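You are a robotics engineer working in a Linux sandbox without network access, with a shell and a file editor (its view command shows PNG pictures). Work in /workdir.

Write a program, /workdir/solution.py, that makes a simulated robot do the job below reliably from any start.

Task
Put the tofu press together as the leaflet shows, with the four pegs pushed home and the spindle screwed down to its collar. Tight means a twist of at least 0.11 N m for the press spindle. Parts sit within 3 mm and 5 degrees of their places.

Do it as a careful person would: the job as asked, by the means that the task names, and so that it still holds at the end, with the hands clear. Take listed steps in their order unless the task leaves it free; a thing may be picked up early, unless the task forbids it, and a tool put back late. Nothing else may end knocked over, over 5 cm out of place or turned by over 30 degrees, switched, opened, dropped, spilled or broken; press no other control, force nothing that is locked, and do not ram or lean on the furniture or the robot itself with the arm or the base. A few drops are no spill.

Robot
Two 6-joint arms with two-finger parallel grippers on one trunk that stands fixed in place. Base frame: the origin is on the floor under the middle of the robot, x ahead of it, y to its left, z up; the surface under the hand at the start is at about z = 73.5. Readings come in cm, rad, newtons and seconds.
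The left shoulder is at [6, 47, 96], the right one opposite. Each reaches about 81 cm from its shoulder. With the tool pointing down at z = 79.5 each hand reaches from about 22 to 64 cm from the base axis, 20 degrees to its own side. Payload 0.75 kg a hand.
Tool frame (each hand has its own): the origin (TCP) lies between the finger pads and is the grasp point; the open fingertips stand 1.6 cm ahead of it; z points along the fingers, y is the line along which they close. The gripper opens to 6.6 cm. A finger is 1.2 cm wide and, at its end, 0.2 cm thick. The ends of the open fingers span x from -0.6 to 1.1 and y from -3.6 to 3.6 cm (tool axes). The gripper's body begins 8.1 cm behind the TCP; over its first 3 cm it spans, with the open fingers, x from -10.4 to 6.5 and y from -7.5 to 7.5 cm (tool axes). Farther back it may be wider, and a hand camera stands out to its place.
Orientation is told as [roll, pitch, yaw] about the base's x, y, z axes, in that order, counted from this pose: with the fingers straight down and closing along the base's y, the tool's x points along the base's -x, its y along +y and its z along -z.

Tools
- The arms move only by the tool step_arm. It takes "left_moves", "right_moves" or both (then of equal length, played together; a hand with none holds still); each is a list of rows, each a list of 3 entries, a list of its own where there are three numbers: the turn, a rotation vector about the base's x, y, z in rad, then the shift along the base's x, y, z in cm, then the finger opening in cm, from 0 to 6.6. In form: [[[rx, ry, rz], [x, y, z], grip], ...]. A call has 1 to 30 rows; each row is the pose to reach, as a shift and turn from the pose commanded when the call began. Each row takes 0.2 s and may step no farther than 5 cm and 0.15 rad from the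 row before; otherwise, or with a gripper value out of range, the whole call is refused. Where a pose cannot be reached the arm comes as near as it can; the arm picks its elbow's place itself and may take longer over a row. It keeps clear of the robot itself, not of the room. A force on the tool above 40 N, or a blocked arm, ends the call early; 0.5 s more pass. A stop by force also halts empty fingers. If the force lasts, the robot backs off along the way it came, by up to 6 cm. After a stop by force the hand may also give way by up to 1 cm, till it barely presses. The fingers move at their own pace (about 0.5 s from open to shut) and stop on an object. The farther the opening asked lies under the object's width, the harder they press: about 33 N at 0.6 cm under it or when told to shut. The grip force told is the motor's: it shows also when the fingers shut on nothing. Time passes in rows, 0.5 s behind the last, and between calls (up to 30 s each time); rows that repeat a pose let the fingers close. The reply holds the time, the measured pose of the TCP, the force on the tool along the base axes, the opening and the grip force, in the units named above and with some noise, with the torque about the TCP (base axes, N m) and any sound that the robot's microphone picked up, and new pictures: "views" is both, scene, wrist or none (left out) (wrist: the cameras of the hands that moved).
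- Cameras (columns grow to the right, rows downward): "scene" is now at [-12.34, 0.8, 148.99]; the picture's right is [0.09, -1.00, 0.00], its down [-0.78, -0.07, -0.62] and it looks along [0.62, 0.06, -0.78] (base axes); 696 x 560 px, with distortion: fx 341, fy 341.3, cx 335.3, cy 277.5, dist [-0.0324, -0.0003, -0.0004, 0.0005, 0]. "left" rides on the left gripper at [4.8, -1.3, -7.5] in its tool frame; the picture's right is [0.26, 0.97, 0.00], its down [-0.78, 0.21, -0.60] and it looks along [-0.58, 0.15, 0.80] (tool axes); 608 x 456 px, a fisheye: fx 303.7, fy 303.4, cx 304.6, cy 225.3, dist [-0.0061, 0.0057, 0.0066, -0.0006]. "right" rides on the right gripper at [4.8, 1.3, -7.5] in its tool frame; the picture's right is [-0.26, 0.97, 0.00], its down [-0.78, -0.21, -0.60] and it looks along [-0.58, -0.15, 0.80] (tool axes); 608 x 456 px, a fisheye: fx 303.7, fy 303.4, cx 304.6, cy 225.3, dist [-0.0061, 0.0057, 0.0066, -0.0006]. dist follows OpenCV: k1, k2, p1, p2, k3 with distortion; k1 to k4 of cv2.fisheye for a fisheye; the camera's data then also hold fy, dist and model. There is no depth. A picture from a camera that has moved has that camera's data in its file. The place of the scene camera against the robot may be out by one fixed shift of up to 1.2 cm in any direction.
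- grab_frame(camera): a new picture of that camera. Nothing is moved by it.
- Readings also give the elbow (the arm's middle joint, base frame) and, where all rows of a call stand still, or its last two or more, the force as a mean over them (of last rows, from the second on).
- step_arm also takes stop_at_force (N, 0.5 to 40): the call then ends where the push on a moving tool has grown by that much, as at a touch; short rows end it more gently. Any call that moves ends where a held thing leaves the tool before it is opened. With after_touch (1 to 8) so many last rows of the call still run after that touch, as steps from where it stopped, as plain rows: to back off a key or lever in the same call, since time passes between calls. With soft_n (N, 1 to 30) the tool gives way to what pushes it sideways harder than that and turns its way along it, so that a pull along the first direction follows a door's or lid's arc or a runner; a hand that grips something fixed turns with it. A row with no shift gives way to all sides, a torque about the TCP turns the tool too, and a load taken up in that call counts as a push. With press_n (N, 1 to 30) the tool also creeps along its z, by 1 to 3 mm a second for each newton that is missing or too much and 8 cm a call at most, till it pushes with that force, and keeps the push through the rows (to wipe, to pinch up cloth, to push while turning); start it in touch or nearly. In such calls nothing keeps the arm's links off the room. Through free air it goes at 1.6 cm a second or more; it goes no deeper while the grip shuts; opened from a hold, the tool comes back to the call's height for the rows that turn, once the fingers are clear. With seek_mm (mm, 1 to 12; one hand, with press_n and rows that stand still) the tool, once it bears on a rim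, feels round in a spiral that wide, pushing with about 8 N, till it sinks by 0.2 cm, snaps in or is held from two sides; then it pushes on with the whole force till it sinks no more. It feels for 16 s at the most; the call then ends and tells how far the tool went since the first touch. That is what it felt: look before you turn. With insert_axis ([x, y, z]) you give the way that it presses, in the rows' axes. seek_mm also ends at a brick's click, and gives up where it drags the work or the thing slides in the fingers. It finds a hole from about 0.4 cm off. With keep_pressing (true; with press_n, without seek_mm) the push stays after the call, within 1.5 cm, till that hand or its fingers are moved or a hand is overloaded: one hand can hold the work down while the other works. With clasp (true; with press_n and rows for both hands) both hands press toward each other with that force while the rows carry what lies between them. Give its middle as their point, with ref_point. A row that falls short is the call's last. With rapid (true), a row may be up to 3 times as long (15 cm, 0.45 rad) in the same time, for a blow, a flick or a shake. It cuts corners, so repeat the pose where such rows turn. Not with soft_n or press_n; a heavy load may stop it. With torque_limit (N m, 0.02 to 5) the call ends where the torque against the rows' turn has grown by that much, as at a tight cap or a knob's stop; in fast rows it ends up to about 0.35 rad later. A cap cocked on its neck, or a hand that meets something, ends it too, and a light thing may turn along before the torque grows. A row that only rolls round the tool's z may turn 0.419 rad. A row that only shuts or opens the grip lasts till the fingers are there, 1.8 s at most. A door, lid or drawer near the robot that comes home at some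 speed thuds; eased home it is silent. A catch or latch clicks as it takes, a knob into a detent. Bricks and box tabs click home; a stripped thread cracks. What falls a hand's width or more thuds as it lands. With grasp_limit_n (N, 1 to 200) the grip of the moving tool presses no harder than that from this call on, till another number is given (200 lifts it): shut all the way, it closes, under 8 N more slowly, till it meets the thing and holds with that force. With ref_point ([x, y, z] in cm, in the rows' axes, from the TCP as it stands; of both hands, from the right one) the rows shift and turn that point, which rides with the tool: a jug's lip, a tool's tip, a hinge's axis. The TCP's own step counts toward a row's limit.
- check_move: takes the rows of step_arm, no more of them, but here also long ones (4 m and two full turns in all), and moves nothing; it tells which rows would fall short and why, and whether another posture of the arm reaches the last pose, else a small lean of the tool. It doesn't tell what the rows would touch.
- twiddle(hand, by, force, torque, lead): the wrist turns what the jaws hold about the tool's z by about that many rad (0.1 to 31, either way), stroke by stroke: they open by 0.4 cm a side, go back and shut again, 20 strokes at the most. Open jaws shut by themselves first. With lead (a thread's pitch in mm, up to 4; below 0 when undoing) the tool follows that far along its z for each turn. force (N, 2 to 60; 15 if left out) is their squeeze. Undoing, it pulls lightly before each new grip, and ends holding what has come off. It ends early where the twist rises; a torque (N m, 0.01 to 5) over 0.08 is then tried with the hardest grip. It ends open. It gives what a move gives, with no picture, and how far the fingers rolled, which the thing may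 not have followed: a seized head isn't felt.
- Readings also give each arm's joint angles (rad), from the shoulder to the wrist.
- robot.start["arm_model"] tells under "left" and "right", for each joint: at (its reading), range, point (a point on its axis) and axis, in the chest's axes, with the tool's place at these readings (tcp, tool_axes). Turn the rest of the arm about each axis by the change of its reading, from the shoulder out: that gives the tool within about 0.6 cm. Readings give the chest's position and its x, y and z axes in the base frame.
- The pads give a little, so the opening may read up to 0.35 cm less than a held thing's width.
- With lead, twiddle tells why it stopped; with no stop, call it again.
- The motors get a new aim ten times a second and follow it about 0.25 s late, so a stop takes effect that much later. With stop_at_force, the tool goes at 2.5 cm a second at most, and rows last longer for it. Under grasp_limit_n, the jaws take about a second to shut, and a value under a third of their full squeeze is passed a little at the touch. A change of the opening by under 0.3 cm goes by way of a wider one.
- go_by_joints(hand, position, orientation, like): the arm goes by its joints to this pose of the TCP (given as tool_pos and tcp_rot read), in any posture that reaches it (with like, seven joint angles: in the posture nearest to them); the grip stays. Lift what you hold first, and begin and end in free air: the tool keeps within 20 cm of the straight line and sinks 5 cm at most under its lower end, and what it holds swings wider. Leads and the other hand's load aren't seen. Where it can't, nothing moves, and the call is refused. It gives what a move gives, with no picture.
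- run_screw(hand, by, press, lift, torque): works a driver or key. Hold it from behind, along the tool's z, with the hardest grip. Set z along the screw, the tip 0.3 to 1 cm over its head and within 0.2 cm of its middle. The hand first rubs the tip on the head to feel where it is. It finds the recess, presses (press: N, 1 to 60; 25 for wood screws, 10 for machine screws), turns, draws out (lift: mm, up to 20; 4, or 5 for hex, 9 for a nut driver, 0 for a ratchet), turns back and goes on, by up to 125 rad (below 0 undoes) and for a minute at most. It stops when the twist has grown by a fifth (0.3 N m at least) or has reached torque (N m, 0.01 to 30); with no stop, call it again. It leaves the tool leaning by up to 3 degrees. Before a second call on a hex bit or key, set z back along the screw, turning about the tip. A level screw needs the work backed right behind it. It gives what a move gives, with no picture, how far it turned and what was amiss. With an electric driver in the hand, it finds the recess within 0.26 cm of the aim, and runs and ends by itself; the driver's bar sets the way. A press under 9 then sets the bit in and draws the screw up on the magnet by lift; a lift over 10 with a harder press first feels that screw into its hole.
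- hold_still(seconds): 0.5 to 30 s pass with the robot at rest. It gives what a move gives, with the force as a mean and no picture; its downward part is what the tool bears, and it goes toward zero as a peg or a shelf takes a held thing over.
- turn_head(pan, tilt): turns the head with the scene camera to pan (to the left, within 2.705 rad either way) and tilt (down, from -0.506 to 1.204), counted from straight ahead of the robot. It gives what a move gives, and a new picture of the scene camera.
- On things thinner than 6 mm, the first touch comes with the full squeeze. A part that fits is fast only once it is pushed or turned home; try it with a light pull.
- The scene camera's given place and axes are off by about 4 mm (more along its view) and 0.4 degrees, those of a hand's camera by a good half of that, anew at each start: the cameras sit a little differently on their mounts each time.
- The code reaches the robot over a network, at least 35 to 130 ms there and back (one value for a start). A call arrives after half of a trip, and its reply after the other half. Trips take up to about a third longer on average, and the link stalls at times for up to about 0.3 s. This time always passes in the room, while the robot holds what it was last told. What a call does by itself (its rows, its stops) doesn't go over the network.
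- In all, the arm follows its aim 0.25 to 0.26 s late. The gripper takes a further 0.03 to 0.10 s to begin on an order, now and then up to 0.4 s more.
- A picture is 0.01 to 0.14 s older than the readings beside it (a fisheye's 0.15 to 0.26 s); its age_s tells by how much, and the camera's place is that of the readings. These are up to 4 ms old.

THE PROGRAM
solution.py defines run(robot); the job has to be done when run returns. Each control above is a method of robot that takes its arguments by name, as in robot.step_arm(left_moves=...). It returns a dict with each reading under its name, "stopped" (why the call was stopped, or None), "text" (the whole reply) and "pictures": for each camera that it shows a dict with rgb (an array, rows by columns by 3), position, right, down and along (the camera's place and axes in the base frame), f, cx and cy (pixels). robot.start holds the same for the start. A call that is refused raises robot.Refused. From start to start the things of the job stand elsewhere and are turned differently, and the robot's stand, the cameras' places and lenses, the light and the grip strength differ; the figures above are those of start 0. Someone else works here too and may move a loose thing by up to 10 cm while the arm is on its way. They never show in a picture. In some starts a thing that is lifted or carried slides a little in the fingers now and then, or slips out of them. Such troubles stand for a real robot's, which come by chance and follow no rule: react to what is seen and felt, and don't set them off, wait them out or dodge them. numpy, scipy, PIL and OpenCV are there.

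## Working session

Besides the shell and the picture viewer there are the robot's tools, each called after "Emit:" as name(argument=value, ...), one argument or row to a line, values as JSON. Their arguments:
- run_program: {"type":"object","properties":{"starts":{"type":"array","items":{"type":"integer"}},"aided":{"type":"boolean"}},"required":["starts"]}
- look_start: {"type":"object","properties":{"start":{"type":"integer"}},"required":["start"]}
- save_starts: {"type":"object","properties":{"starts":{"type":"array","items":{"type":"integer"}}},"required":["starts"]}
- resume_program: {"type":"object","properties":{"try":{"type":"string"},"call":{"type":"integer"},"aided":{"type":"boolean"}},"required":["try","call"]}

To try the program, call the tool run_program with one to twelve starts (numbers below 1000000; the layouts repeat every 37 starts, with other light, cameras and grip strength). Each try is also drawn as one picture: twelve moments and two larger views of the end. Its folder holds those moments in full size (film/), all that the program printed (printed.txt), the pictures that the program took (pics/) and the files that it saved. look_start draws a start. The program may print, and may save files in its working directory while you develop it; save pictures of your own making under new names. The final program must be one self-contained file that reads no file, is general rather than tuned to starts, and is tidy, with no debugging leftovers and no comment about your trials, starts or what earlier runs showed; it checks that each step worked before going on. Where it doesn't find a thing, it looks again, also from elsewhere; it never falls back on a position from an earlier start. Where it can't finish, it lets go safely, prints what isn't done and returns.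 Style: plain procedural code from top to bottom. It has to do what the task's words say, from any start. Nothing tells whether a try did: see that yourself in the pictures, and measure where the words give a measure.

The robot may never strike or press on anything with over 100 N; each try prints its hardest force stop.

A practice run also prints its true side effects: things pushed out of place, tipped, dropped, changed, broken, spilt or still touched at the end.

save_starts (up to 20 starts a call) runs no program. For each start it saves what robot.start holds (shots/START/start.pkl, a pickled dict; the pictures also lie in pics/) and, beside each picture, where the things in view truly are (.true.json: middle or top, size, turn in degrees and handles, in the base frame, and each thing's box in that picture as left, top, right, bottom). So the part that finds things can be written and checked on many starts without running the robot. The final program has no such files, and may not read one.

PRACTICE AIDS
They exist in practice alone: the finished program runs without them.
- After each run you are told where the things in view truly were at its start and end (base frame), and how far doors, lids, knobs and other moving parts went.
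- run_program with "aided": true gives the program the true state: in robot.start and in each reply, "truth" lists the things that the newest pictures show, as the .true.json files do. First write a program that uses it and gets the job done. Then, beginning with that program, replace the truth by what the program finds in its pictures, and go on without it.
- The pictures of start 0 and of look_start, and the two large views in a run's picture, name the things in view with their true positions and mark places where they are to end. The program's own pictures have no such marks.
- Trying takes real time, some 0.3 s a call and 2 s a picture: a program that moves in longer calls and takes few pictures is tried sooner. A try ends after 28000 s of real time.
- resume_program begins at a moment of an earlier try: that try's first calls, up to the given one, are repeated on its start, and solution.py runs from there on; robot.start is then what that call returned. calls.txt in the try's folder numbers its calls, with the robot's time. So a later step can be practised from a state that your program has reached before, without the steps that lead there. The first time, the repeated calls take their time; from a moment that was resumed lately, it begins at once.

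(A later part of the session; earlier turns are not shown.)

```bash
cd /workdir; cat src/70_task.py
```

```text
# ---------------------------------------------------------------- the leaflet

def job(label, kind, seat, depth, tips, guides=(), floor=0.0):
    """One part to fit.

    It goes in along its own -z toward its seat in the bed's axes, from the height at which its
    tips meet their holes (depth) to the one at which pushing ends (floor). Guides are the
    earlier jobs whose parts it goes into or onto, one for each tip. Tries counts how often it
    has had to be pushed again.
    """
    return dict(label=label, kind=kind, seat=seat, depth=depth, hover=depth + 2.6, floor=floor,
                tips=np.array(tips, float), guides=guides, tries=0)


def leaflet():
    ends, origin, level = (("left", -1), ("right", 1)), [(0, 0, 0)], turn(X, PI / 2)
    jobs = [job(f"{end} upright", "upright", shift((a * SOCKET_X, 0, PLATE)), 3.6, [(-1.5, 0, 0), (1.5, 0, 0)])
            for end, a in ends]
    jobs += [job(f"lower {end} peg", "peg", shift((a * SOCKET_X, PEG_SHANK - 1.84, PLATE + LOWER_HOLE)) @ level,
                 PEG_SHANK, origin) for end, a in ends]
    jobs += [job(f"{end} slat", "slat", shift((a * SLAT_X, 0, PLATE)), 1.05, [(0, -2.2, 0), (0, 2.2, 0)])
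             for end, a in ends]
    jobs += [job(f"{end} long side", "long side", shift((0, b * LONG_Y, PLATE)), 0.7, [(-4.5, 0, 0), (4.5, 0, 0)])
             for end, b in (("far", 1), ("near", -1))]
    jobs += [job(f"{end} short side", "short side", shift((a * SHORT_X, 0, PLATE)) @ turn(Z, PI / 2), 6.0,
                 [(-LONG_Y, 0, 1.5), (LONG_Y, 0, 1.5)], ("near long side", "far long side")) for end, a in ends]
    jobs += [job("lid", "lid", shift((0, 0, PLATE + 1.6)), 4.4, [(-5.8, 0, 0), (5.8, 0, 0)],
                 ("left short side", "right short side")),
             job("block", "block", shift((0, 0, PLATE + 5.8)), 1.0, origin, ("lid",)),
             job("beam", "beam", shift((0, 0, PLATE + SHOULDER_Z)), 4.6, [(-SOCKET_X, 0, 0), (SOCKET_X, 0, 0)],
                 ("left upright", "right upright"))]
    jobs += [job(f"upper {end} peg", "peg", shift((a * SOCKET_X, PEG_SHANK - 1.8, PLATE + UPPER_HOLE)) @ level,
                 PEG_SHANK - 0.8, origin, (f"{end} upright",)) for end, a in ends]
    return jobs + [job("spindle", "spindle", shift((0, 0, PLATE + SHOULDER_Z + BEAM_TOP - COLLAR_Z)), COLLAR_Z,
                       origin, ("beam",), COLLAR_Z - THREAD_Z)]


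JOBS = {entry["label"]: entry for entry in leaflet()}
# Once a part of the second kind is in, those of the first kind can no longer leave their places.
HELD_DOWN_BY = {"upright": "slat", "slat": "lid", "long side": "short side", "short side": "lid", "lid": "block",
                "block": "spindle", "beam": "spindle"}


def is_held_down(kind):
    return any(PARTS[name] == HELD_DOWN_BY.get(kind) for name in SEATS)


def job_for(name):
    """The next job that takes a part of this kind."""
    return min((entry for entry in JOBS.values() if entry["kind"] == PARTS[name]), key=lambda entry: entry["label"] in FITTED)


def nearest_twin(name, pose):
    """Of the poses in which a part looks the same, the one nearest to how it is turned now."""
    twins = pose @ symmetries(name)
    return twins[np.argmax((twins[:, :3, :3] * pose_of(name)[:3, :3]).sum((1, 2)))]


def seat_of(job):
    return bed_frame() @ job["seat"]


def goal_of(job):
    """A job's seat, shifted and turned by as much as its guides stand off theirs."""
    seat, tips, moved = seat_of(job), job["tips"], []
    if not job["guides"] or any(FITTED.get(label) not in PARENT for label in job["guides"]):
        return seat
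    for tip, label in zip(tips, job["guides"]):
        name = FITTED[label]
        moved.append(at(inv(seat) @ pose_of(name) @ inv(nearest_twin(name, seat_of(JOBS[label]))) @ seat, tip[None])[0])
    span = moved[-1] - moved[0]
    return seat @ shift(np.mean(moved - tips, 0) * [1, 1, len(moved) == 1]) @ turn(Z, np.arctan2(span[Y], span[X]))


def tip_errors(name, job):
    """Where a part's tips are, counted from where they are to end, in the axes of its goal."""
    return at(inv(nearest_twin(name, goal_of(job))) @ pose_of(name), job["tips"]) - job["tips"]


def misfit(name, job):
    """How high a part stands over its goal, how far its tips are off sideways, and how far it leans."""
    off = tip_errors(name, job)
    return off[:, Z].mean(), norm(off[:, :2]).max(), np.arccos(np.clip(goal_of(job)[:3, Z] @ pose_of(name)[:3, Z], -1, 1))


def is_started(name, job):
    height, aside, lean = misfit(name, job)
    return -1.5 < height < job["depth"] - 0.3 and aside < (0.85 if job["kind"] == "peg" else 0.6) and lean < 0.25


def is_home(name, job, slack=0.0):
    """Whether a part is down in its place; the spindle only has to be down on its thread."""
    height, _, lean = misfit(name, job)
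    allowed = {"spindle": 0.3, "peg": 0.13}.get(job["kind"], 0.18) + slack
    return is_started(name, job) and height < job["floor"] + allowed and (lean < 0.065 + slack / 4 or job["kind"] == "peg")


# ---------------------------------------------------------------- handling parts

def grip(robot, hand, name, grasp, width):
    """Shut the fingers on a part and check that they have it."""
    set_grip(robot, hand, 0)
    loosen(name, [0.08, 0.3, 0.08, 0.1, 0.02, 0.1], pose_of(hand) @ shift(PAD))
    gap = ARMS[hand]["width"]
    if not width - 0.6 < gap < width + 0.3:
        set_grip(robot, hand, jaw_opening(hand, name, pose_of(hand), max(width, gap)))
        if gap < 0.2 and PARENT[name] == "bed" and name not in SEATS:
            lose(name)
        raise RuntimeError(f"the {hand} hand missed the {PARTS[name]}")
    ARMS[hand]["holding"] = width
    attach(name, hand)
    slid = to_step(LOCAL[name] @ grasp) * [1, 0, 1, 0, 1, 0]
    constrain(hand, name, grasp @ inv(from_step(slid)), [9, 0.04, 9, 0.015, 9, 0.015])


def reach_for(robot, hand, name, grasp, width):
    """Bring the open fingers round a part, making sure on the way that it is still there."""
    planned = pose_of(name) @ grasp
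    cameras = HANDS if PARENT[name] in HANDS else [hand]

    def check():
        moved = to_step(inv(planned) @ pose_of(name) @ grasp)
        if norm(moved[:3]) > 1.5 or norm(moved[3:]) > 0.25:
            raise RuntimeError(f"the {PARTS[name]} has moved")

    travel(robot, hand, joints_for(hand, planned @ shift((0, 0, -STANDOFF))), jaw_opening(hand, name, planned, width))
    if not is_seen(look(robot, cameras, held_by(OTHER[hand]))[1], name) and PARENT[name] == "mat" and name != "bed":
        lose(name)
        raise RuntimeError(f"the {PARTS[name]} is no longer where it was")
    check()
    settle(robot, hand, pose_of(name) @ grasp @ shift((0, 0, -3.3)), planned[:3, Z], 0.2)
    glide(robot, hand, pose_of(name) @ grasp @ shift((0, 0, -1.1)))
    look(robot, cameras)
    check()
    glide(robot, hand, pose_of(name) @ grasp, 0.6, 0.4)
    if norm((pose_of(hand) - pose_of(name) @ grasp)[:3, 3]) > 0.18:
        glide(robot, hand, pose_of(name) @ grasp, learning=0)


def take(robot, hand, name, grasp, width):
    reach_for(robot, hand, name, grasp, width)
    grip(robot, hand, name, grasp, width)


def back_off(robot, hand, name):
    """Open the fingers round a part and draw the hand away."""
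    back = -pose_of(hand)[:3, Z]
    set_grip(robot, hand, jaw_opening(hand, name, pose_of(hand), ARMS[hand]["holding"]))
    get_clear(robot, hand, [back, unit(back + UP), UP])


def let_go(robot, name, support):
    """Leave a part to a support, and look at how it stands."""
    hand = PARENT[name]
    attach(name, support)
    back_off(robot, hand, name)
    loosen(name, 1.5 * JOLT)
    shaken(hand)
    look(robot, doubted=name)


def keep_to_seat(name, play):
    """Take in that a part, once fitted, stays within some play of its seat; pegs and spindle may be at any depth."""
    if name in SEATS:
        free = 9 * (PARTS[name] in ("peg", "spindle"))
        constrain(name, "bed", SEATS[name], play * np.array([0.3, 0.3, 0.2 + free, 0.08, 0.08, 0.08 + free]))


def shaken(hand):
    """Allow for what a hand's push may have done to its load, to the bed, and to the parts within their play."""
    may_slip(hand, 1)
    loosen("bed", JOLT * FLAT)
    for name in bodies():
        if PARENT[name] == "bed":
            loosen(name, JOLT * [1, 1, 0.3, 0.5, 0.5, 0.5] * (1 if LOCAL[name][Z, 3] > 3 else 0.3))
            keep_to_seat(name, 1)


def put_down(robot, name):
    """Set a held part down on a free spot of the mat."""
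    hand = PARENT[name]
    draw_out(robot, hand)
    get_clear(robot, hand, [UP])
    pose = plan_rest(job_for(name), hand, name, inv(LOCAL[name]), ARMS[hand]["holding"])[1]
    if pose is None:
        raise RuntimeError(f"there is no room to set the {PARTS[name]} down")
    travel(robot, hand, joints_for(hand, shift(4 * UP) @ pose @ inv(LOCAL[name])))
    look(robot, [hand], name)
    settle(robot, hand, shift(UP) @ pose @ inv(LOCAL[name]), -UP, 0.25)
    glide(robot, hand, shift(-0.3 * UP) @ pose @ inv(LOCAL[name]), 0.4, 0)
    let_go(robot, name, "mat")


def hand_over(robot, name, job, variety):
    """Pass a part to the other hand, in a grasp that suits the job or one from which it can be passed back.

    Failing both, it is passed in any grasp or set down, by turns.
    """
    giver, (tools, widths, penalties) = PARENT[name], GRASPS[PARTS[name]]

    def plan(costs):
        return best_handover(name, giver, inv(LOCAL[name])[None], [ARMS[giver]["holding"]], np.zeros(1), costs)[2:]

    taken, pose = plan(final_costs(OTHER[giver], name, job))
    if pose is None:
        taken, pose = plan(relay_costs(OTHER[giver], name, job))
    suits = pose is not None
    if not suits and variety % 2:
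        taken, pose = plan(penalties)
    if pose is None:
        put_down(robot, name)
    else:
        travel(robot, giver, joints_for(giver, pose @ inv(LOCAL[name])))
        take(robot, OTHER[giver], name, tools[taken], widths[taken[1]])
        back_off(robot, giver, name)
    if not suits:
        raise RuntimeError("the grasp does not suit yet")


def slide(robot, name, hand, grasp, width, steps):
    """Slide a part over the mat: gripped or, with no width, under the fingertips."""
    reach_for(robot, hand, name, grasp, width)
    if width:
        set_grip(robot, hand, 0)
    poses = pose_of(name) @ steps[[0, 0, *range(len(steps))]]
    follow(robot, hand, joints_for(hand, shift(-1.15 * UP * (width == 0)) @ poses @ grasp), 0)
    put(name, "mat", poses[-1], RESTING)
    ARMS[hand]["holding"] = width
    back_off(robot, hand, name)
    survey(robot)


def make_way(robot, names, suits, variety):
    """Set aside the neighbour that keeps a test from holding for one of some parts, or slide that part to where it holds.

    If neither helps, the neighbours go one by one, as a rule the nearest first, and later the bed.
    """
    nearer = np.vstack([at(pose_of(name), model(name)["points"]) for name in names]) - (1, 0, 0)
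    gaps = {other: body_distance(other, at(inv(pose_of(other)), nearer)).min() for other in lying_besides(["bed", *names])}
    near = [other for other in sorted(gaps, key=gaps.get) if gaps[other] < 12 + variety and PARTS[other] not in RACK_SLOTS]
    if any(set_aside(robot, other, variety) for other in near if without(other, lambda: any(map(suits, names)))):
        return
    for name in names:
        plan = plan_slide(name, lambda: suits(name)) if name == "bed" or is_flat(name) else None
        if plan:
            return slide(robot, name, *plan)
        if variety % 3 == 2 and 0 < gap_to_bed(name) < 17:
            plan = plan_slide("bed", lambda: bed_excess() < 4 and suits(name))
            if plan:
                return slide(robot, "bed", *plan)
    for other in near[::-1] if variety % 3 == 2 else near:
        if set_aside(robot, other, variety):
            break
    raise RuntimeError(f"the {PARTS[names[0]]} is out of reach")


def set_aside(robot, name, variety):
    """Move a part to a free spot within reach; False if that cannot be done.

    Jaws that come askew either turn the part square as they shut or hold it by its corners.
    """
    picks = {hand: easiest_pick(name, hand, variety) for hand in HANDS}
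    costs = {hand: plan_rest(job_for(name), hand, name, *pick[:2])[0] for hand, pick in picks.items() if pick}
    if min(costs.values(), default=np.inf) == np.inf:
        return False
    hand = min(costs, key=costs.get)
    grasp, width, skewed = picks[hand]
    reach_for(robot, hand, name, skewed, width + min(1.2, 4 * norm(to_step(inv(grasp) @ skewed)[3:])))
    set_grip(robot, hand, 0)
    if ARMS[hand]["width"] < width + 0.15:
        LOCAL[name] = LOCAL[name] @ skewed @ inv(grasp)
    else:
        grasp, width = skewed, min(ARMS[hand]["width"], width + 1.5)
    grip(robot, hand, name, grasp, width)
    put_down(robot, name)
    return True


def is_flat(name):
    return len(symmetries(name)) == 2 and np.ptp(at(pose_of(name), model(name)["points"])[:, Z]) < 3.2


def draw_bed_near(robot, job, variety):
    """Take a step toward having the bed within reach of both arms; True once it is."""
    if bed_excess() < (5 if "far long side" in FITTED else 1 if FITTED else 0):
        return True
    plan = plan_slide("bed", lambda: bed_excess() < -1 and pose_of("bed")[X, 3] < WORK_SPOT[X, 3] + 2)
    if plan:
        slide(robot, "bed", *plan)
    else:
        make_way(robot, ["bed"], lambda name: bed_excess() < -0.5, variety)
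    return False


def gap_to_bed(name):
    """How far a part's middle is from being over the bed."""
    middle = at(inv(pose_of("bed")) @ pose_of(name), model(name)["cloud"]).mean(0, keepdims=True)
    return body_distance("bed", middle * [1, 1, 0] + UP)[0]


def is_shut_off(name):
    """Whether the press, as it stands when a part's turn comes, keeps both hands from that part."""
    state, spare = remember(), [other for other in PARTS if other != name]
    for earlier in JOBS.values():
        other = next((other for other in spare if PARTS[other] == earlier["kind"]), None)
        if other is None:
            break
        spare.remove(other)
        put(other, "bed", seat_of(earlier), JOLT)
    grippable = is_grippable(name)
    restore(state)
    return not grippable and gap_to_bed(name) < 17


def fetch_early(robot, job, variety):
    """Take a step toward having a part where it can be picked up when its turn comes; True once it is."""
    name = job["label"]
    job["tries"] += 1
    if name not in PARENT or job["tries"] > 6 or not is_shut_off(name):
        return True
    if not set_aside(robot, name, variety):
        make_way(robot, [name], is_grippable, variety)
    return False


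# ---------------------------------------------------------------- fitting parts

def tool_at(name, job, height, aside=(0, 0)):
    """The tool's pose that holds a part at a height over its goal."""
    return nearest_twin(name, goal_of(job)) @ shift((*aside, height)) @ inv(LOCAL[name])


def watch(robot, name, job, anew):
    """Bring the free hand's camera to where it sees a part meet its place; anew, from another side."""
< truncated lines 335-393 >
... name)
    if not is_started(name, job):
        rub(robot, name, job)
        look_after_push(robot, name)


def push_home(robot, name, job):
    """Push a started part on in steps, rubbing it free where it sticks; True if it can then be let go.

    That is so when it is home, when the hand itself has met something, or when it sticks deep in.
    """
    hand, level, stalls, aside = PARENT[name], job["kind"] == "peg", 0, np.zeros(2)
    while stalls < 4 and is_started(name, job):
        before = misfit(name, job)[0]
        step = 1.0 if level or before > job["depth"] - 1.1 else 1.6
        aim = max(job["floor"] - (0.2 if level else 0.4), before - step) - (0.05 if level else 0.1) * stalls
        glide(robot, hand, tool_at(name, job, aim, aside), 0.6, 0)
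        look_after_push(robot, name)
        if aim < job["floor"] - 0.15 and is_home(name, job, 0.3 if level else 0.1 + 0.06 * stalls):
            return True
        error = tip_errors(name, job).mean(0)
        if not level:
            aside = np.clip(aside - 0.7 * (error - error.clip(-0.08, 0.08))[:2], -0.4, 0.4)
        if before - error[Z] < 0.35:
            if clearance(hand, posture(hand), ARMS[hand]["width"], name) < -0.05:
                return is_started(name, job)
            stalls += 1
            rub(robot, name, job, aside)
            look_after_push(robot, name)
    return is_started(name, job) and misfit(name, job)[0] < 0.4 * job["depth"]


def draw_out(robot, hand):
    """Draw a hand's load straight back if it is in or at the mouth of its place; a fitted part is let go."""
    name = held_by(hand)
    if name in SEATS:
        let_go(robot, name, "bed")
    elif name:
        job = job_for(name)
        height, aside, _ = misfit(name, job)
        if -2 < height < job["depth"] + 0.6 and aside < 2.5:
            glide(robot, hand, shift((job["depth"] + 1.2 - height) * pose_of(name)[:3, Z]) @ pose_of(hand), learning=0)
            look_after_push(robot, name)


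def look_closely(robot, name):
    """Look at a part on the bed from nearby and square to the way it goes in."""
    hand = "left" if pose_of(name)[Y, 3] > pose_of("bed")[Y, 3] - 3 else "right"
    points = at(pose_of(name), model(name)["points"])
    look_at(robot, hand, points, 9 + np.ptp(points, axis=0).max(), [pose_of(name)[:3, Z]] * 3)
    loosen(name, 2 * JOLT)
    keep_to_seat(name, 0.4)
    look(robot, [hand], name)


def poke(robot, name, job):
    """Push a started peg home with the fingertips, which leave it again without dragging it."""
    hand, tool = plan_poke(name, job)

    def tool_before(height):
        return goal_of(job) @ shift((0, 0, height)) @ tool

    travel(robot, hand, joints_for(hand, tool_before(misfit(name, job)[0] + POKE_RUN)), POKE_OPENING)
    look(robot, [hand])
    for gap in (1.9, 0.9):
        glide(robot, hand, tool_before(misfit(name, job)[0] + gap), 0.6)
    look(robot, [hand])
    for _ in range(3):
        short = (inv(goal_of(job)) @ pose_of(hand) @ inv(tool))[Z, 3]
        if short > 0.03:
            glide(robot, hand, tool_before(-0.25 - short * (short < 0.4)), 0.25, 0)
    LOCAL[name] = LOCAL[name] @ shift((0, 0, -misfit(name, job)[0]))
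    glide(robot, hand, tool_before(0.6), 0.15, 0)
    glide(robot, hand, tool_before(POKE_RUN))
    shaken(hand)
    look_closely(robot, name)


def centre(robot, name, job):
    """Nudge the lid, by its handle or by the block on it, to the middle of its play in the mould."""
    hand, aim = PARENT[name], (inv(seat_of(job)) @ goal_of(job))[:3, 3] * [1, 1, 0]
    for _ in range(5):
        off = (inv(seat_of(job)) @ pose_of(name))[:3, 3] * [1, 1, 0]
        if norm(off) < 0.1:
            break
        aim = np.clip(aim - 0.7 * off, -0.4, 0.4)
        glide(robot, hand, nearest_twin(name, seat_of(job) @ shift(aim)) @ inv(LOCAL[name]), learning=0)
        shaken(hand)
        look(robot)


def place(robot, name, job):
    """Push a part home from over its place, and let go."""
    for attempt in range(4):
        watch(robot, name, job, attempt > 0)
        look(robot, doubted=name)
        if not is_started(name, job):
            if hover_pose(name, job) is None:
                raise RuntimeError("it has slid too far in the fingers")
            start_in(robot, name, job)
        if push_home(robot, name, job):
            if job["kind"] in ("lid", "block"):
                centre(robot, name, job)
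            return let_go(robot, name, "bed")
        draw_out(robot, PARENT[name])
    raise RuntimeError("it does not go in")


def fit_part(robot, job, variety):
    """Take a job's next step from how things stand; True once its part is seen to be home."""
    spare = [name for name in PARTS if PARTS[name] == job["kind"] and name not in SEATS]
    known = [name for name in spare if name in PARENT]
    held = [name for name in known if PARENT[name] in HANDS]
    started = [name for name in known if is_started(name, job)]
    on_bed = started or [name for name in known if gap_to_bed(name) < 0]
    if held and held == started:
        place(robot, held[0], job)
    elif held:
        name, hand = held[0], PARENT[held[0]]
        get_clear(robot, hand, [UP])
        hover = hover_pose(name, job)
        if hover is None:
            hand_over(robot, name, job, variety)
        else:
            travel(robot, hand, joints_for(hand, hover))
            place(robot, name, job)
    elif started and is_home(started[0], job, min(0.1, 0.03 * (variety + job["tries"]))):
        FITTED[job["label"]], SEATS[started[0]] = started[0], inv(pose_of("bed")) @ nearest_twin(started[0], seat_of(job))
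        attach(started[0], "bed")
        job["tries"] = 0
    elif started and job["kind"] == "peg" and variety % 3 < 2:
        job["tries"] += 1
        poke(robot, started[0], job)
    elif not known or known != spare and not started and variety < 5:
        survey(robot, variety)
        if any(name not in PARENT for name in spare):
            raise RuntimeError(f"the {job['kind']} is not to be seen")
    elif not on_bed and not is_placeable(known[0], job):
        make_way(robot, ["bed"], lambda name: is_placeable(known[0], job), variety)
    else:
        job["tries"] += bool(started)
        pick = plan_pick(job, on_bed or known, variety)
        if pick:
            take(robot, *pick)
        elif not any(set_aside(robot, name, variety) for name in on_bed or known):
            make_way(robot, on_bed or known, is_grippable, variety)
    return job["label"] in FITTED


# ---------------------------------------------------------------- screwing the spindle down

SIXTH = PI / 3
PITCH = 0.5
TWIST = 0.2


def plan_stroke():
    """The hand that turns the spindle, its grasp on the knob, and how far it can turn in one stroke."""
    tools, widths, _ = GRASPS["spindle"]
    tools, options = tools[:, widths == KNOB_WIDTH].reshape(-1, 4, 4), []
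    levels = pose_of("spindle") @ shift([(0, 0, 0), (0, 0, -misfit("spindle", JOBS["spindle"])[0])])
    for hand in HANDS:
        for sweep in (SIXTH, 2 * SIXTH):
            poses = [level @ turn(Z, -angle) for level in levels for angle in np.linspace(0, sweep, 4)]
            costs = holding_costs(hand, "spindle", poses, tools, WIDE - 0.6) + 3 / sweep
            options.append((costs.min(), hand, tools[costs.argmin()], sweep))
    cost, hand, grasp, sweep = min(options, key=lambda option: option[0])
    if cost == np.inf:
        raise RuntimeError("no hand can turn the spindle")
    return hand, grasp, sweep


def turn_left(end):
    """How far the spindle has still to turn, clockwise, to stand as at the end of a stroke."""
    return to_step(inv(pose_of("bed") @ end) @ pose_of("spindle"))[5]


def on_thread():
    """The spindle's pose, set upright in the middle of its hole."""
    goal = goal_of(JOBS["spindle"])
    error = inv(goal) @ pose_of("spindle")
    return goal @ shift((0, 0, error[Z, 3])) @ turn(Z, np.arctan2(error[Y, X], error[X, X]))


def tighten(robot, job, variety):
    """Turn the spindle down by its knob, stroke by stroke, to the job's stop height or until it is tight on its collar."""
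    hand, grasp, sweep = plan_stroke()
    travel(robot, OTHER[hand], parking(OTHER[hand]))
    reach_for(robot, hand, "spindle", grasp, KNOB_WIDTH)
    end, proof = inv(pose_of("bed")) @ on_thread() @ turn(Z, -sweep), 0
    for _ in range(40):
        height = misfit("spindle", job)[0]
        grip(robot, hand, "spindle", grasp, KNOB_WIDTH)
        pace = 0.12 if height > 0.15 + PITCH * sweep / (2 * PI) else 0.035
        angles = np.arange(pace, max(turn_left(end), 0.3) + pace / 2, pace)
        poses = on_thread() @ turn(Z, -angles) @ shift(np.outer(angles, (0, 0, -PITCH / (2 * PI))))
        stopped = follow(robot, hand, joints_for(hand, poses @ inv(LOCAL["spindle"])), 0, torque_limit=TWIST)
        attach("spindle", "bed")
        LOCAL["spindle"] = inv(pose_of("bed")) @ on_thread()
        set_grip(robot, hand, WIDE)
        loosen("spindle", [0.05, 0.05, 0.15, 0.01, 0.01, 0.08])
        loosen("bed", 3 * JOLT * FLAT)
        turned = LOCAL["spindle"]
        look(robot, [hand])
        LOCAL["spindle"] = LOCAL["spindle"] @ turn(Z, -SIXTH * round(turn_left(turned) / SIXTH))
        # Two stops on the twist, with the collar seen to be down, prove it tight.
        proof = proof + (1 if stopped else 0.3) if misfit("spindle", job)[0] < 0.2 else 0
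        if proof >= 2 or misfit("spindle", job)[0] < job["stop_height"]:
            back_off(robot, hand, "spindle")
            return True
        back = np.clip(SIXTH * int((sweep - turn_left(end)) / SIXTH + 0.3), 0, sweep)
        LOCAL["spindle"] = LOCAL["spindle"] @ turn(Z, back)
        angles = np.linspace(back, 0, int(back / 0.13) + 2)
        follow(robot, hand, joints_for(hand, on_thread() @ turn(Z, -angles) @ grasp), 0.6)
        if norm((pose_of(hand) - on_thread() @ grasp)[:3, 3]) > 0.18:
            glide(robot, hand, on_thread() @ grasp, learning=0)
    raise RuntimeError("the spindle does not come down")


# ---------------------------------------------------------------- the whole job

def recover(robot):
    """Draw both hands clear and look round; if the bed does not show, look the whole mat over."""
    for hand in HANDS:
        draw_out(robot, hand)
        get_clear(robot, hand, [UP] if held_by(hand) else [-pose_of(hand)[:3, Z], UP])
    if "bed" in PARENT:
        loose = next((name for name in bodies() if PARENT[name] == "bed" and name not in SEATS), None)
        quality = look(robot, ["scene", *HANDS], loose)[1]
        if is_seen(quality, "bed"):
            lose_unmatched(quality, ["bed"])
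        else:
            survey(robot)


def carry_on(robot, step, job):
    """Repeat a step until it reports success, recovering after each setback."""
    setbacks, clear = 0, True
    for attempt in range(30):
        try:
            if not clear:
                clear = True
                recover(robot)
            if step(robot, job, setbacks + attempt // 8):
                return True
        except (RuntimeError, LookupError, ValueError, robot.Refused) as setback:
            print(f"{job['label']}: {setback}")
            setbacks, clear = setbacks + 1, False
            if setbacks > 7:
                break
    return False


def is_in_place(label):
    """Whether a job's part has been fitted and, as far as the estimate tells, still is."""
    return label in FITTED and (is_held_down(JOBS[label]["kind"]) or is_home(FITTED[label], JOBS[label], slack=0.14))


def inspect(robot, job, variety):
    """Look closely at a fitted part, and count it as loose again if it is not home."""
    name = FITTED[job["label"]]
    look_closely(robot, name)
    if not is_home(name, job, slack=0.04):
        del FITTED[job["label"]], SEATS[name]
    return True


def work_through(robot):
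    """Fit, in the leaflet's order, whatever is not in place; True if every part then is."""
    for _ in range(3 * len(JOBS)):
        job = next((job for label, job in JOBS.items() if not is_in_place(label)), None)
        if job is None:
            break
        if job["label"] in FITTED:
            carry_on(robot, inspect, job)
        else:
            carry_on(robot, draw_bed_near, job)
            if not carry_on(robot, fit_part, job):
                break
    return len(FITTED) == len(JOBS)


def secure_pegs(robot, job, variety):
    """Go round the pegs, the upper ones first, pushing home any that has worked out, until all four are seen home."""
    sound = 0
    for peg in 3 * [entry for entry in JOBS.values() if entry["kind"] == "peg"][::-1]:
        name, sound = FITTED[peg["label"]], sound + 1
        look_closely(robot, name)
        for slack in (0.025, 0.08):
            if is_started(name, peg) and not is_home(name, peg, slack + 0.02 * variety):
                poke(robot, name, peg)
                sound = 1
        if sound == 4:
            break
    return True


def withdraw(robot, job, variety):
    """Set down whatever is still held, in the end on what lies right below, and take both hands clear."""
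    for hand in HANDS:
        if held_by(hand) and variety < 3:
            put_down(robot, held_by(hand))
        elif held_by(hand):
            tools = shift(np.outer(np.arange(0, 40, 0.3), -UP)) @ pose_of(hand)
            q = joints_for(hand, tools)
            glide(robot, hand, tools[np.argmax((room(hand, q, ARMS[hand]["width"]) < 0) | (leeway(q) < -0.05))], learning=0)
            let_go(robot, held_by(hand), "mat")
    for hand in HANDS:
        travel(robot, hand, parking(hand))
    return True


def find_all(robot, job, variety):
    """Find the parts; while one is missing, look twice more from elsewhere."""
    if not job["tries"]:
        get_bearings(robot)
    survey(robot, 2 * job["tries"])
    job["tries"] += 1
    return not unknown_parts() or job["tries"] > 2


def assemble(robot):
    """Fit all parts and screw the spindle down; True if it is tight.

    Screwing rocks the pegs loose, so they are seen to before the last turn and after it.
    """
    carry_on(robot, draw_bed_near, dict(label="making room"))
    for name in PARTS:
        if name != "bed" and PARTS[name] not in RACK_SLOTS:
            carry_on(robot, fetch_early, dict(label=name, tries=0))
    tight = False
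    if work_through(robot):
        for stop_height in (0.45, -np.inf):
            tight = carry_on(robot, tighten, dict(JOBS["spindle"], stop_height=stop_height))
            carry_on(robot, secure_pegs, dict(label="securing the pegs"))
    return tight


def run(robot):
    begin_estimate(robot.start)
    begin_arms()
    tight = carry_on(robot, find_all, dict(label="finding the parts", tries=0)) and assemble(robot)
    carry_on(robot, withdraw, dict(label="withdrawing"))
    left = [label for label in JOBS if not is_in_place(label)] + ([] if tight else ["screwing the spindle down"])
    print("Not done: " + ", ".join(left) if left else "The press is put together.")
```

```bash
cd /workdir; sed -n 328,398p src/70_task.py; cat src/65_look.py; cat src/60_motion.py
```

```text
def tool_at(name, job, height, aside=(0, 0)):
    """The tool's pose that holds a part at a height over its goal."""
    return nearest_twin(name, goal_of(job)) @ shift((*aside, height)) @ inv(LOCAL[name])


def watch(robot, name, job, anew):
    """Bring the free hand's camera to where it sees a part meet its place; anew, from another side."""
    hand = PARENT[name]
    tips, mouth = at(pose_of(name), job["tips"]), at(goal_of(job), job["tips"] + (0, 0, job["depth"]))
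    own = at(pose_of(name), model(name)["points"])
    press = np.vstack([at(pose_of(other), model(other)["points"]) for other in ["bed", *FITTED.values()]])
    groups = [points[np.argsort(norm(points - spot))[:count]] for points, spots, count in
              ((own, tips, 50), (press, mouth, 80)) for spot in spots]
    seated = tool_at(name, job, 0)
    sweep = joints_for(hand, np.array([pose_of(hand), seated, seated @ shift((0, 0, -STANDOFF))]))
    lines = [mouth.mean(0) - pose_of(each + " camera")[:3, 3] for each in (HANDS if anew else [hand])]
    q = plan_view(OTHER[hand], groups, (16, 20, 25, 32), (0.4, 0.65, 0.9, 1.15), sweep, lines)
    travel(robot, OTHER[hand], parking(OTHER[hand]) if q is None else q)


def line_up(robot, name, job, aside):
    """Hold a part half a stride over the mouth of its place, as exactly as the cameras can tell."""
    hand, heading, height = PARENT[name], -goal_of(job)[:3, Z], job["depth"] + STRIDE / 2
    settle(robot, hand, tool_at(name, job, height + 0.5, aside), heading, 0, at(LOCAL[name], job["tips"]), 1)
    for attempt in range(3):
        tool, tips = tool_at(name, job, height, aside), at(LOCAL[name], job["tips"])
        if off_line(at(tool, tips) - at(pose_of(hand), tips), heading) < 0.08 * attempt:
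            break
        settle(robot, hand, tool, heading, 0.06, tips)
        look(robot)
        if attempt and misfit(name, job)[1] > 1.5:
            raise RuntimeError("something keeps it from its place")


def approach(name, job, aside):
    """The postures of the run-up that ends half a stride inside the mouth of a part's place."""
    tool = tool_at(name, job, job["depth"] + STRIDE / 2, aside)
    return run_up(PARENT[name], tool, -goal_of(job)[:3, Z], at(tool @ LOCAL[name], job["tips"]).mean(0))


def look_after_push(robot, name):
    shaken(PARENT[name])
    look(robot, doubted="bed" if PARTS[name] == "peg" else None)


def rub(robot, name, job, aside=(0, 0)):
    """Move a part round in a small spiral while it bears lightly on what stops it."""
    hand, height, share = PARENT[name], misfit(name, job)[0] - 0.45, np.linspace(0, 1, 20)[1:, None]
    spiral = 0.3 * np.minimum(share / 0.75, (1 - share) / 0.25) ** 0.7 * np.c_[np.cos(17 * share), np.sin(17 * share)]
    follow(robot, hand, joints_for(hand, np.array([tool_at(name, job, height, spot) for spot in spiral + aside])), 0)


def start_in(robot, name, job):
    """Bring a part through the mouth of its place; where it lands on the rim, try again a little aside."""
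    hand, twin = PARENT[name], nearest_twin(name, goal_of(job))
    aside = -0.06 * twin[Z, :2]  # a level push rises a little as it sets off
    line_up(robot, name, job, aside)
    follow(robot, hand, approach(name, job, aside)[-1:], 0)
    for _ in range(5):
        error = tip_errors(name, job).mean(0)
        if error[Z] < job["depth"] - 0.2:
            break
        aside = np.clip(0.5 * aside - 0.3 * error[:2] + RANDOM.normal(0, 0.04, 2), -0.2, 0.2)
        far, near, there, beyond = approach(name, job, aside)
        follow(robot, hand, [there, near, far, far, near, *np.linspace(there, beyond, 4)], 0)
    look_after_push(robot, name)
    if not is_started(name, job):
        rub(robot, name, job)
        look_after_push(robot, name)


# ---------------------------------------------------------------- looking

def is_seen(quality, name):
    return name in quality and quality[name][0] > 10 and quality[name][1] > 0.5


def slipped_poses(name, widely):
    """Poses to which a held part may have sunk or swung between the pads."""
    pad = pose_of(PARENT[name]) @ shift(PAD)
    sinking = np.r_[unit(-pad[Z, :3] * [1, 0, 1]), 0, 0, 0]
    steps = [np.outer(np.arange(-0.8, 3, 0.4), sinking), np.outer((-0.2, -0.12, -0.06, 0.06, 0.12, 0.2), np.eye(6)[4])]
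    if widely:
        steps += [np.outer(RANDOM.uniform(0, 2.5, 60), sinking) + RANDOM.normal(size=(60, 6)) * SLIP * [2, 1, 2, 1, 8, 1],
                  RANDOM.normal(size=(60, 6)) * SLIP * [7, 5, 7, 5, 8, 5]]
    return pad @ from_step(np.vstack(steps)) @ inv(pad) @ pose_of(name)


def regain(name, pictures):
    """Find a part again that may not be where it was thought to be; True if it is found."""
    pose, parent, slides = pose_of(name), PARENT[name], np.arange(-1.6, 1.7, 0.4)
    if parent in HANDS:
        may_slip(parent, 2)
        present = fit_from(pictures, name, [pose])
        return fit_from(pictures, name, [pose_of(name), *slipped_poses(name, present < 0.5)]) > 0.45
    if name in SEATS and name != "spindle":
        heights = [0] if is_held_down(PARTS[name]) else [0.3, 0, 0.55, 0.8, 1.1, 1.4, 1.8]
        loosen(name, JOLT * [1, 1, 2, 1, 1, 1])
        return fit_from(pictures, name, [*pose_of("bed") @ SEATS[name] @ shift(np.outer(heights, UP)), pose]) > 0.49
    spread, starts = RESTING, [pose]
    if name == "bed":
        spread, starts = RESTING * [1, 1, 0, 0, 0, 0.4], [pose, *pose @ shift(grid([0], slides, [0]))]
    elif parent == "bed":
        job = job_for(name)
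        home = nearest_twin(name, goal_of(job)) @ shift(job["floor"] * UP)
        spread, starts = 3 * JOLT, [pose, home, *pose @ shift(np.outer(0.7 * slides, UP))]
    loosen(name, spread, shift(pose[:3, 3]))
    if fit_from(pictures, name, [*starts, *jiggle(np.tile(pose, (8, 1, 1)), spread)]) > 0.49:
        return True
    return parent == "mat" and find(name, pictures, name != "bed") and is_seen(fit(pictures, [name]), name)


def look(robot, cameras=HANDS, doubted=None):
    """Take pictures and correct the estimate by them; returns them and how well each body matched."""
    rest(robot, "left")
    pictures = [prepare(robot.grab_frame(camera=camera)["pictures"][camera], camera) for camera in cameras]
    for hand in HANDS:
        wander(hand, 0.03)
        may_slip(hand, 0.15)
    for name in bodies()[1:]:
        loosen(name, JOLT / 12 * (FLAT if name == "bed" else 1))
    before = remember()
    quality = fit(pictures, bodies())
    # The bed comes first, as it carries other parts along.
    for names in (bodies()[1:2], bodies()[2:]):
        changed = False
        for name in names:
            if quality[name][0] > 20 and (name == doubted or not is_seen(quality, name)):
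                fitted = remember()
                if name == "bed":
                    restore(before)
                if regain(name, pictures):
                    before[1][name], changed = LOCAL[name], True
                    before[2][SLOTS[name], SLOTS[name]] += np.diag(np.square(JOLT * (3 * FLAT if name == "bed" else 2)))
                else:
                    restore(fitted)
        if changed:
            restore(before)
            quality = fit(pictures, bodies())
    return [pin(picture) for picture in pictures], quality


def look_at(robot, hand, points, distance, across=None):
    """Bring a free hand's camera to where it looks down on some points."""
    q = plan_view(hand, [points], [distance, 1.2 * distance], (0.1, 0.35, 0.6, 0.85), [], across)
    if q is not None:
        travel(robot, hand, q)


def survey(robot, variety=0):
    """Look the whole mat over, from above and with both hands, and find the parts that are not known.

    The place where a part has gone missing is also looked at from two sides. Variety shifts the viewpoints.
    """
    for hand in HANDS:
        travel(robot, hand, parking(hand))
    pictures, patch = look(robot, ["scene"])[0], grid(np.linspace(-14, 14, 8), np.linspace(-18, 18, 10), [2])
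    for hand, x, y in (("left", -10, 25), ("right", -14, -30), ("right", 8, -24), ("left", -4, 0)):
        middle = (x, y, 0) + min(variety, 3) * RANDOM.uniform(-3, 3, 3) * [1, 1, 0]
        look_at(robot, hand, at(pose_of("mat"), middle + patch), 36)
        pictures += look(robot, [hand])[0]
    for spot in [np.r_[LOST[name][:2, 3], pose_of("mat")[Z, 3]] for name in unknown_parts() if name in LOST]:
        hand, lines = "left" if spot[Y] > 0 else "right", [UP, UP]
        for _ in range(2):
            look_at(robot, hand, spot + 0.6 * patch, 25, lines)
            pictures += look(robot, [hand])[0]
            lines += 2 * [spot - pose_of(hand + " camera")[:3, 3]]
    find_missing(pictures)


def get_bearings(robot):
    """Find the mat and the large parts with the scene camera, and both hands by those."""
    for hand in HANDS:
        start = posture(hand)
        above = start - [0, 0.2, 0, 0, 0, 0]
        follow(robot, hand, [above, parking(hand)])
    for pan, tilt in ((0, 0.85), (0.15, 0.75), (-0.15, 0.95)):
        reply = robot.turn_head(pan=pan, tilt=tilt)
        take_readings(reply)
        for name in bodies():
            del PARENT[name]
        put("scene camera", None, stated_pose(reply["pictures"]["scene"]), [0.7] * 3 + [0.008] * 3)
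        picture = prepare(reply["pictures"]["scene"], "scene")
        if find_mat(picture):
            for name in sorted(PARTS, reverse=True):
                find_in_rack(name, [picture])
            if find("bed", [picture]):
                break
    else:
        raise RuntimeError("the bed is not to be seen")
    for name in ("beam", "lid"):
        find(name, [picture])
    fit([picture], bodies())
    for hand in HANDS:
        look_at(robot, hand, at(pose_of("bed"), model("bed")["points"][::4]) + (0, 8 * SIDE[hand], 0), 42)
        rest(robot, hand)
        find_hand(hand, prepare(robot.grab_frame(camera=hand)["pictures"][hand], hand))


# ---------------------------------------------------------------- moving

# A joint stands off its command by a sag, plus a band of friction against the way it last moved.
# Sag and drag are per unit of the weight's turning load on the joint.
SAG = np.array([0, -7.5, -7.7, -30, -21, 0]) / 1000
BAND = np.array([4.6, 4.0, 4.0, 3.4, 3.4, 6.0]) / 1000
DRAG = np.array([0, 3.4, 3.9, 0, 0, 0]) / 1000
STRIDE = 1.1


def lead(hand, q, way=0):
    """How far the command has to lie beyond a posture that the joints come to in given ways."""
    frames = arm_frames(hand, q)
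    masses = np.array([frames[2][:3, 3], frames[4][:3, 3], (frames[6] @ shift((-1, 0, -11)))[:3, 3]])
    borne = [(0.5, 0.5, 1)] * 2 + [(0, 0.5, 1)] * 4
    load = np.array([np.cross(weights @ (masses - frame[:3, 3]), frame[:3, axis])[Z] / 30
                     for frame, axis, weights in zip(frames, JOINT_AXES, borne)])
    return SAG * load + (BAND + DRAG * np.abs(load)) * way


def begin_arms():
    for hand, arm in ARMS.items():
        arm.update(command=arm["read"] + lead(hand, arm["read"]), grip=WIDE)


def take_readings(reply):
    """Bring the estimate up to a reply's readings, and notice a part that has left a hand."""
    for hand, arm in ARMS.items():
        read = read_joints(reply, hand)
        wander(hand, 1.5 * norm((read - arm["read"]) * JOINT_PACE))
        arm.update(read=read, width=reply[hand + "_grip_width"])
    for hand, arm in ARMS.items():
        name = held_by(hand)
        if name and arm["width"] < max(0.2, arm["holding"] - 1.6):
            attach(name, "bed")
            if name not in SEATS and not is_started(name, job_for(name)):
                lose(name)
            raise RuntimeError(f"the {PARTS[name]} has slipped out of the {hand} hand")


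def rows_for(hand, commands):
    """The rows of one call through joint commands."""
    start, poses = tool_pose(hand, ARMS[hand]["command"]), tool_pose(hand, commands)
    turned = Rotation.from_matrix(poses[:, :3, :3] @ start[:3, :3].T).as_rotvec()
    return [[a, b, float(ARMS[hand]["grip"])] for a, b in zip(turned.tolist(), (poses - start)[:, :3, 3].tolist())]


def row_count(hand, start, end, stride, swing):
    """How many rows a straight move of the joints takes at a stride in cm and a swing in rad."""
    poses = tool_pose(hand, np.linspace(start, end, 9))
    steps = to_step(inv(poses[:-1]) @ poses[1:])
    return int(8 * max(norm(steps[:, :3]).max() / stride, norm(steps[:, 3:]).max() / swing)) + 1


def send(robot, hand, commands, **options):
    """One call that takes a hand through joint commands; tells why it was stopped, if it was."""
    reply = robot.step_arm(**{hand + "_moves": rows_for(hand, commands)}, **options)
    read = read_joints(reply, hand)
    cut_short = reply["stopped"] or "out of reach" in reply["text"]
    ARMS[hand]["command"] = read + lead(hand, read) if cut_short else commands[-1]
    if reply["stopped"]:
        ARMS[OTHER[hand]]["command"] = read_joints(reply, OTHER[hand])
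    take_readings(reply)
    return reply["stopped"]


def follow(robot, hand, path, learning=0.8, **options):
    """Move an arm through postures, a row each, leading every joint by its sag and its friction.

    In free air a share of what it misses by goes to correct where its command is taken to be.
    A move that may touch learns nothing, and tells whether it was stopped.
    """
    arm = ARMS[hand]
    last, way, aims = arm["read"], np.zeros(6), []
    for wanted in np.array(path) - posture(hand) + arm["read"]:
        moves = np.abs(wanted - last) > 0.0012
        way, last = np.where(moves, np.sign(wanted - last), way), np.where(moves, wanted, last)
        aims.append(np.clip(wanted + lead(hand, wanted, way), JOINT_LOW - 0.12, JOINT_STOPS))
    while aims:
        commands = [arm["command"]]
        while aims and len(commands) <= 30:
            count = row_count(hand, commands[-1], aims[0], 4.7, 0.14)
            commands.append(aims.pop(0) if count == 1 else commands[-1] + (aims[0] - commands[-1]) / count)
        stopped = send(robot, hand, np.array(commands[1:]), **options)
        if stopped and learning:
            raise RuntimeError(f"the {hand} arm was stopped: {stopped}")
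        if stopped:
            return True
    missed = arm["command"] - arm["read"] - lead(hand, arm["read"], way)
    arm["command"] = arm["command"] - learning * np.abs(way) * missed / max(1, np.abs(missed).max() / 0.06)
    return False


def glide(robot, hand, tool, stride=1.2, learning=0.5):
    """Move the tool straight to a pose."""
    start = pose_of(hand)
    step = to_step(inv(start) @ tool)
    count = int(max(norm(step[:3]), 10 * norm(step[3:])) / stride) + 1
    path = joints_for(hand, start @ from_step(np.outer(np.arange(1, count + 1) / count, step)))
    if leeway(path).min() < -0.1:
        raise RuntimeError(f"the {hand} arm cannot reach")
    return follow(robot, hand, path, learning)


def run_up(hand, tool, heading, pivot):
    """Postures two strides and one stride before a pose, at it, and one stride on along a heading.

    The tool tips a little about the pivot on the way, so that the elbow keeps sliding.
    """
    wrist = tool[:3, 3] - WRIST_TO_TCP * tool[:3, Z]
    outward = unit(wrist - shoulder(hand))
    lever, stretch = np.cross(wrist - pivot, outward), heading @ outward
    least = 0.3 * min(1, joints_for(hand, tool)[2] - 0.2)
    tipping = lever / (lever @ lever + 60) * (0 if stretch > least else min(0, -least - 0.5 * stretch))
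    strides = from_step(np.outer((-1, 0, 1), np.r_[STRIDE * heading, tipping]))
    before, there, beyond = joints_for(hand, shift(pivot) @ strides @ shift(-pivot) @ tool)
    if leeway(there) < -0.1:
        raise RuntimeError(f"the {hand} arm cannot reach")
    step = np.copysign(np.maximum(np.abs(there - before), 0.005), there - before)
    return np.array([there - 2 * step, there - step, there, beyond])


def settle(robot, hand, tool, heading, within, points=(PAD,), attempts=4):
    """Come to a pose, by the same run-up every time, until given points of the tool are read to be there."""
    wanted = at(tool, np.array(points))
    path = run_up(hand, tool, heading, wanted.mean(0))[[0, 0, 1, 2]]
    for attempt, learning in enumerate((0.7, 0.6, 0.4, 0.3)[:attempts]):
        follow(robot, hand, path, learning)
        if off_line(at(pose_of(hand), np.array(points)) - wanted, heading) < within * (1 + attempt / 6):
            break


def off_line(errors, heading):
    """The largest of some errors, with their parts along a heading counting a third."""
    return norm(errors - np.outer(errors @ heading, heading) * 2 / 3).max()


def rest(robot, hand, rows=1):
    return send(robot, hand, np.tile(ARMS[hand]["command"], (rows, 1)))


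def set_grip(robot, hand, opening):
    ARMS[hand]["grip"] = opening
    if rest(robot, hand, 2):
        rest(robot, hand, 2)


def get_clear(robot, hand, ways):
    """Draw a hand and its load straight away from what is near, along the freest of the given ways."""
    distances = np.arange(0, 12.1, 0.5)
    tools = shift(np.multiply.outer(distances, ways)) @ pose_of(hand)
    q = joints_for(hand, tools)
    gaps = np.minimum(2, room(hand, q, ARMS[hand]["width"]))
    merit = gaps + np.cumsum(np.minimum(gaps - gaps[0].clip(max=0), 0) - 9 * (leeway(q) < -0.07), 0)
    k, way = np.unravel_index(np.argmax(merit - 0.03 * distances[:, None]), merit.shape)
    if k:
        glide(robot, hand, tools[k, way], learning=0)


def parking(hand):
    return np.array([-0.25 * SIDE[hand], -0.5, 1.7, 0, 1.7, 0])


def travel(robot, hand, goal, opening=WIDE):
    """Take an arm to a posture by a clear route, sending the other away if it is in the way."""
    arm, other = ARMS[hand], OTHER[hand]
    if norm(goal - posture(hand)) < 0.01 and (held_by(hand) or arm["grip"] == opening):
        return
    size = arm["width"] if held_by(hand) else max(opening, arm["width"])
    crowded = not held_by(other) and room(hand, goal, size) < min(1.5, room(hand, goal, size, []))
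    nodes = None if crowded else route(hand, goal, size)
    if nodes is None and not held_by(other) and norm(goal - parking(hand)) > 0:
        travel(robot, other, parking(other))
    for _ in range(2):
        nodes = route(hand, goal, size) if nodes is None else nodes
    if nodes is None:
        raise RuntimeError(f"the {hand} arm finds no clear way")
    path = [nodes[0]]
    for node in nodes[1:]:
        path += list(np.linspace(path[-1], node, row_count(hand, path[-1], node, 3.9, 0.125) + 1)[1:])
    if not held_by(hand):
        arm["grip"] = opening
    may_slip(hand, 1)
    follow(robot, hand, [0.65 * path[0] + 0.35 * path[1], *path[1:-1], 0.3 * path[-2] + 0.7 * path[-1], path[-1]])
```

```bash
cd /workdir; cat build.py; cat dev/ed.py; ls runs | tail -20; cat dev/mc.py | head -120
```

```text
import glob,sys
src=''.join(open(f).read() for f in sorted(glob.glob('/workdir/src/*.py'))).rstrip()+'\n'
open('/workdir/dev/sol.py','w').write(src)
if len(sys.argv)>1:
    open('/workdir/solution.py','w').write(src+''.join('\n\n'+open(f'/workdir/dev/{t}.py').read() for t in sys.argv[1:] if t!='final'))
print(src.count('\n'),'lines')
def sub(f,a,b,n=1):
    import glob
    f=glob.glob(f'/workdir/src/{f}*')[0];s=open(f).read();assert a in s,(f,a);open(f,'w').write(s.replace(a,b) if n==0 else s.replace(a,b,n))
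def func(f,name,new):
    """replace a top-level function"""
    import glob,re
    f=glob.glob(f'/workdir/src/{f}*')[0];s=open(f).read();m=re.search(r'^def '+name+r'\(.*?(?=^[^\s]|\Z)',s,re.S|re.M);assert m,name
    tail=m[0][len(m[0].rstrip('\n')):]
    open(f,'w').write(s[:m.start()]+(new.strip('\n')+tail if new.strip() else '')+s[m.end():])
018_start252
018_start253
018_start254
018_start255
018_start256
018_start257
018_start263
019_start1000
019_start1001
019_start1002
019_start1003
019_start1004
019_start1005
019_start1006
019_start1007
019_start1008
019_start1009
019_start239
019_start252
020_start1002
"""Monte Carlo of drops: planner-level recovery"""
from stub import *
def case(i,kinds=None):
    rng=np.random.default_rng(i);s=int(rng.integers(37));r=setup(s);LOG.clear()
    jobs=list(JOBS.values());j=jobs[i%16] if not kinds else [x for x in jobs if x['kind'] in kinds][i%len([x for x in jobs if x['kind'] in kinds])]
    sol.print=lambda m:None
    if bed_excess()>0: carry_on(r,draw_bed_near,dict(label='room'))
    for e in jobs[:jobs.index(j)] if False else jobs[:[x['label'] for x in jobs].index(j['label'])]:
        m=next(m for m in PARTS if PARTS[m]==e['kind'] and m not in SEATS)
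        put(m,'bed',seat_of(e),JOLT);FITTED[e['label']]=m;SEATS[m]=LOCAL[m]
    J[0]=j
    n=next(m for m in PARTS if PARTS[m]==j['kind'] and m not in SEATS)
    a,b=pose_of(n)[:3,3],(seat_of(j)@shift((0,0,j['hover'])))[:3,3]
    for _ in range(1000):
        u=rng.uniform(0,1)**1.5;p=a+(b-a)*u+rng.normal(0,5,3);R=resting_poses(n)
        rest=R[-1] if j['kind'] in('long side','short side','spindle') else R[rng.integers(1,3)] if j['kind']=='upright' else R[0] if rng.random()<.6 else R[rng.integers(len(R))]
        P=shift(np.r_[p[:2],pose_of('mat')[2,3]])@turn(Z,rng.uniform(0,7))@rest
        if floor_gaps(n,P[None])[0]>0.05: break
    put(n,'mat',P,JOLT);LOG.clear()
    return r,j,n,s
if __name__=='__main__':
  kinds=os.environ.get('K','').split(',') if os.environ.get('K') else None
  for i in (range(*map(int,sys.argv[1].split(':'))) if ':' in sys.argv[1] else map(int,sys.argv[1:])):
    r,j,n,s=case(i,kinds);t=time.time();msgs=[];sol.print=lambda m:msgs.append(m.split(': ')[1]);P=pose_of(n);c=at(P,model(n)['cloud']).mean(0);t0=r.t
    ok=True
    while ok and n not in SEATS: J[0]=job_for(n);ok=carry_on(r,fit_part,J[0])
    print(i,'L%d'%s,j['label'],c.round(0),'up',P[2,:3].round(1),'OK' if ok else 'FAIL',f'cpu{time.time()-t:.0f} t{r.t-t0:.0f}',''.join(LOG)[:150],sorted(set(msgs)),flush=True)
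```

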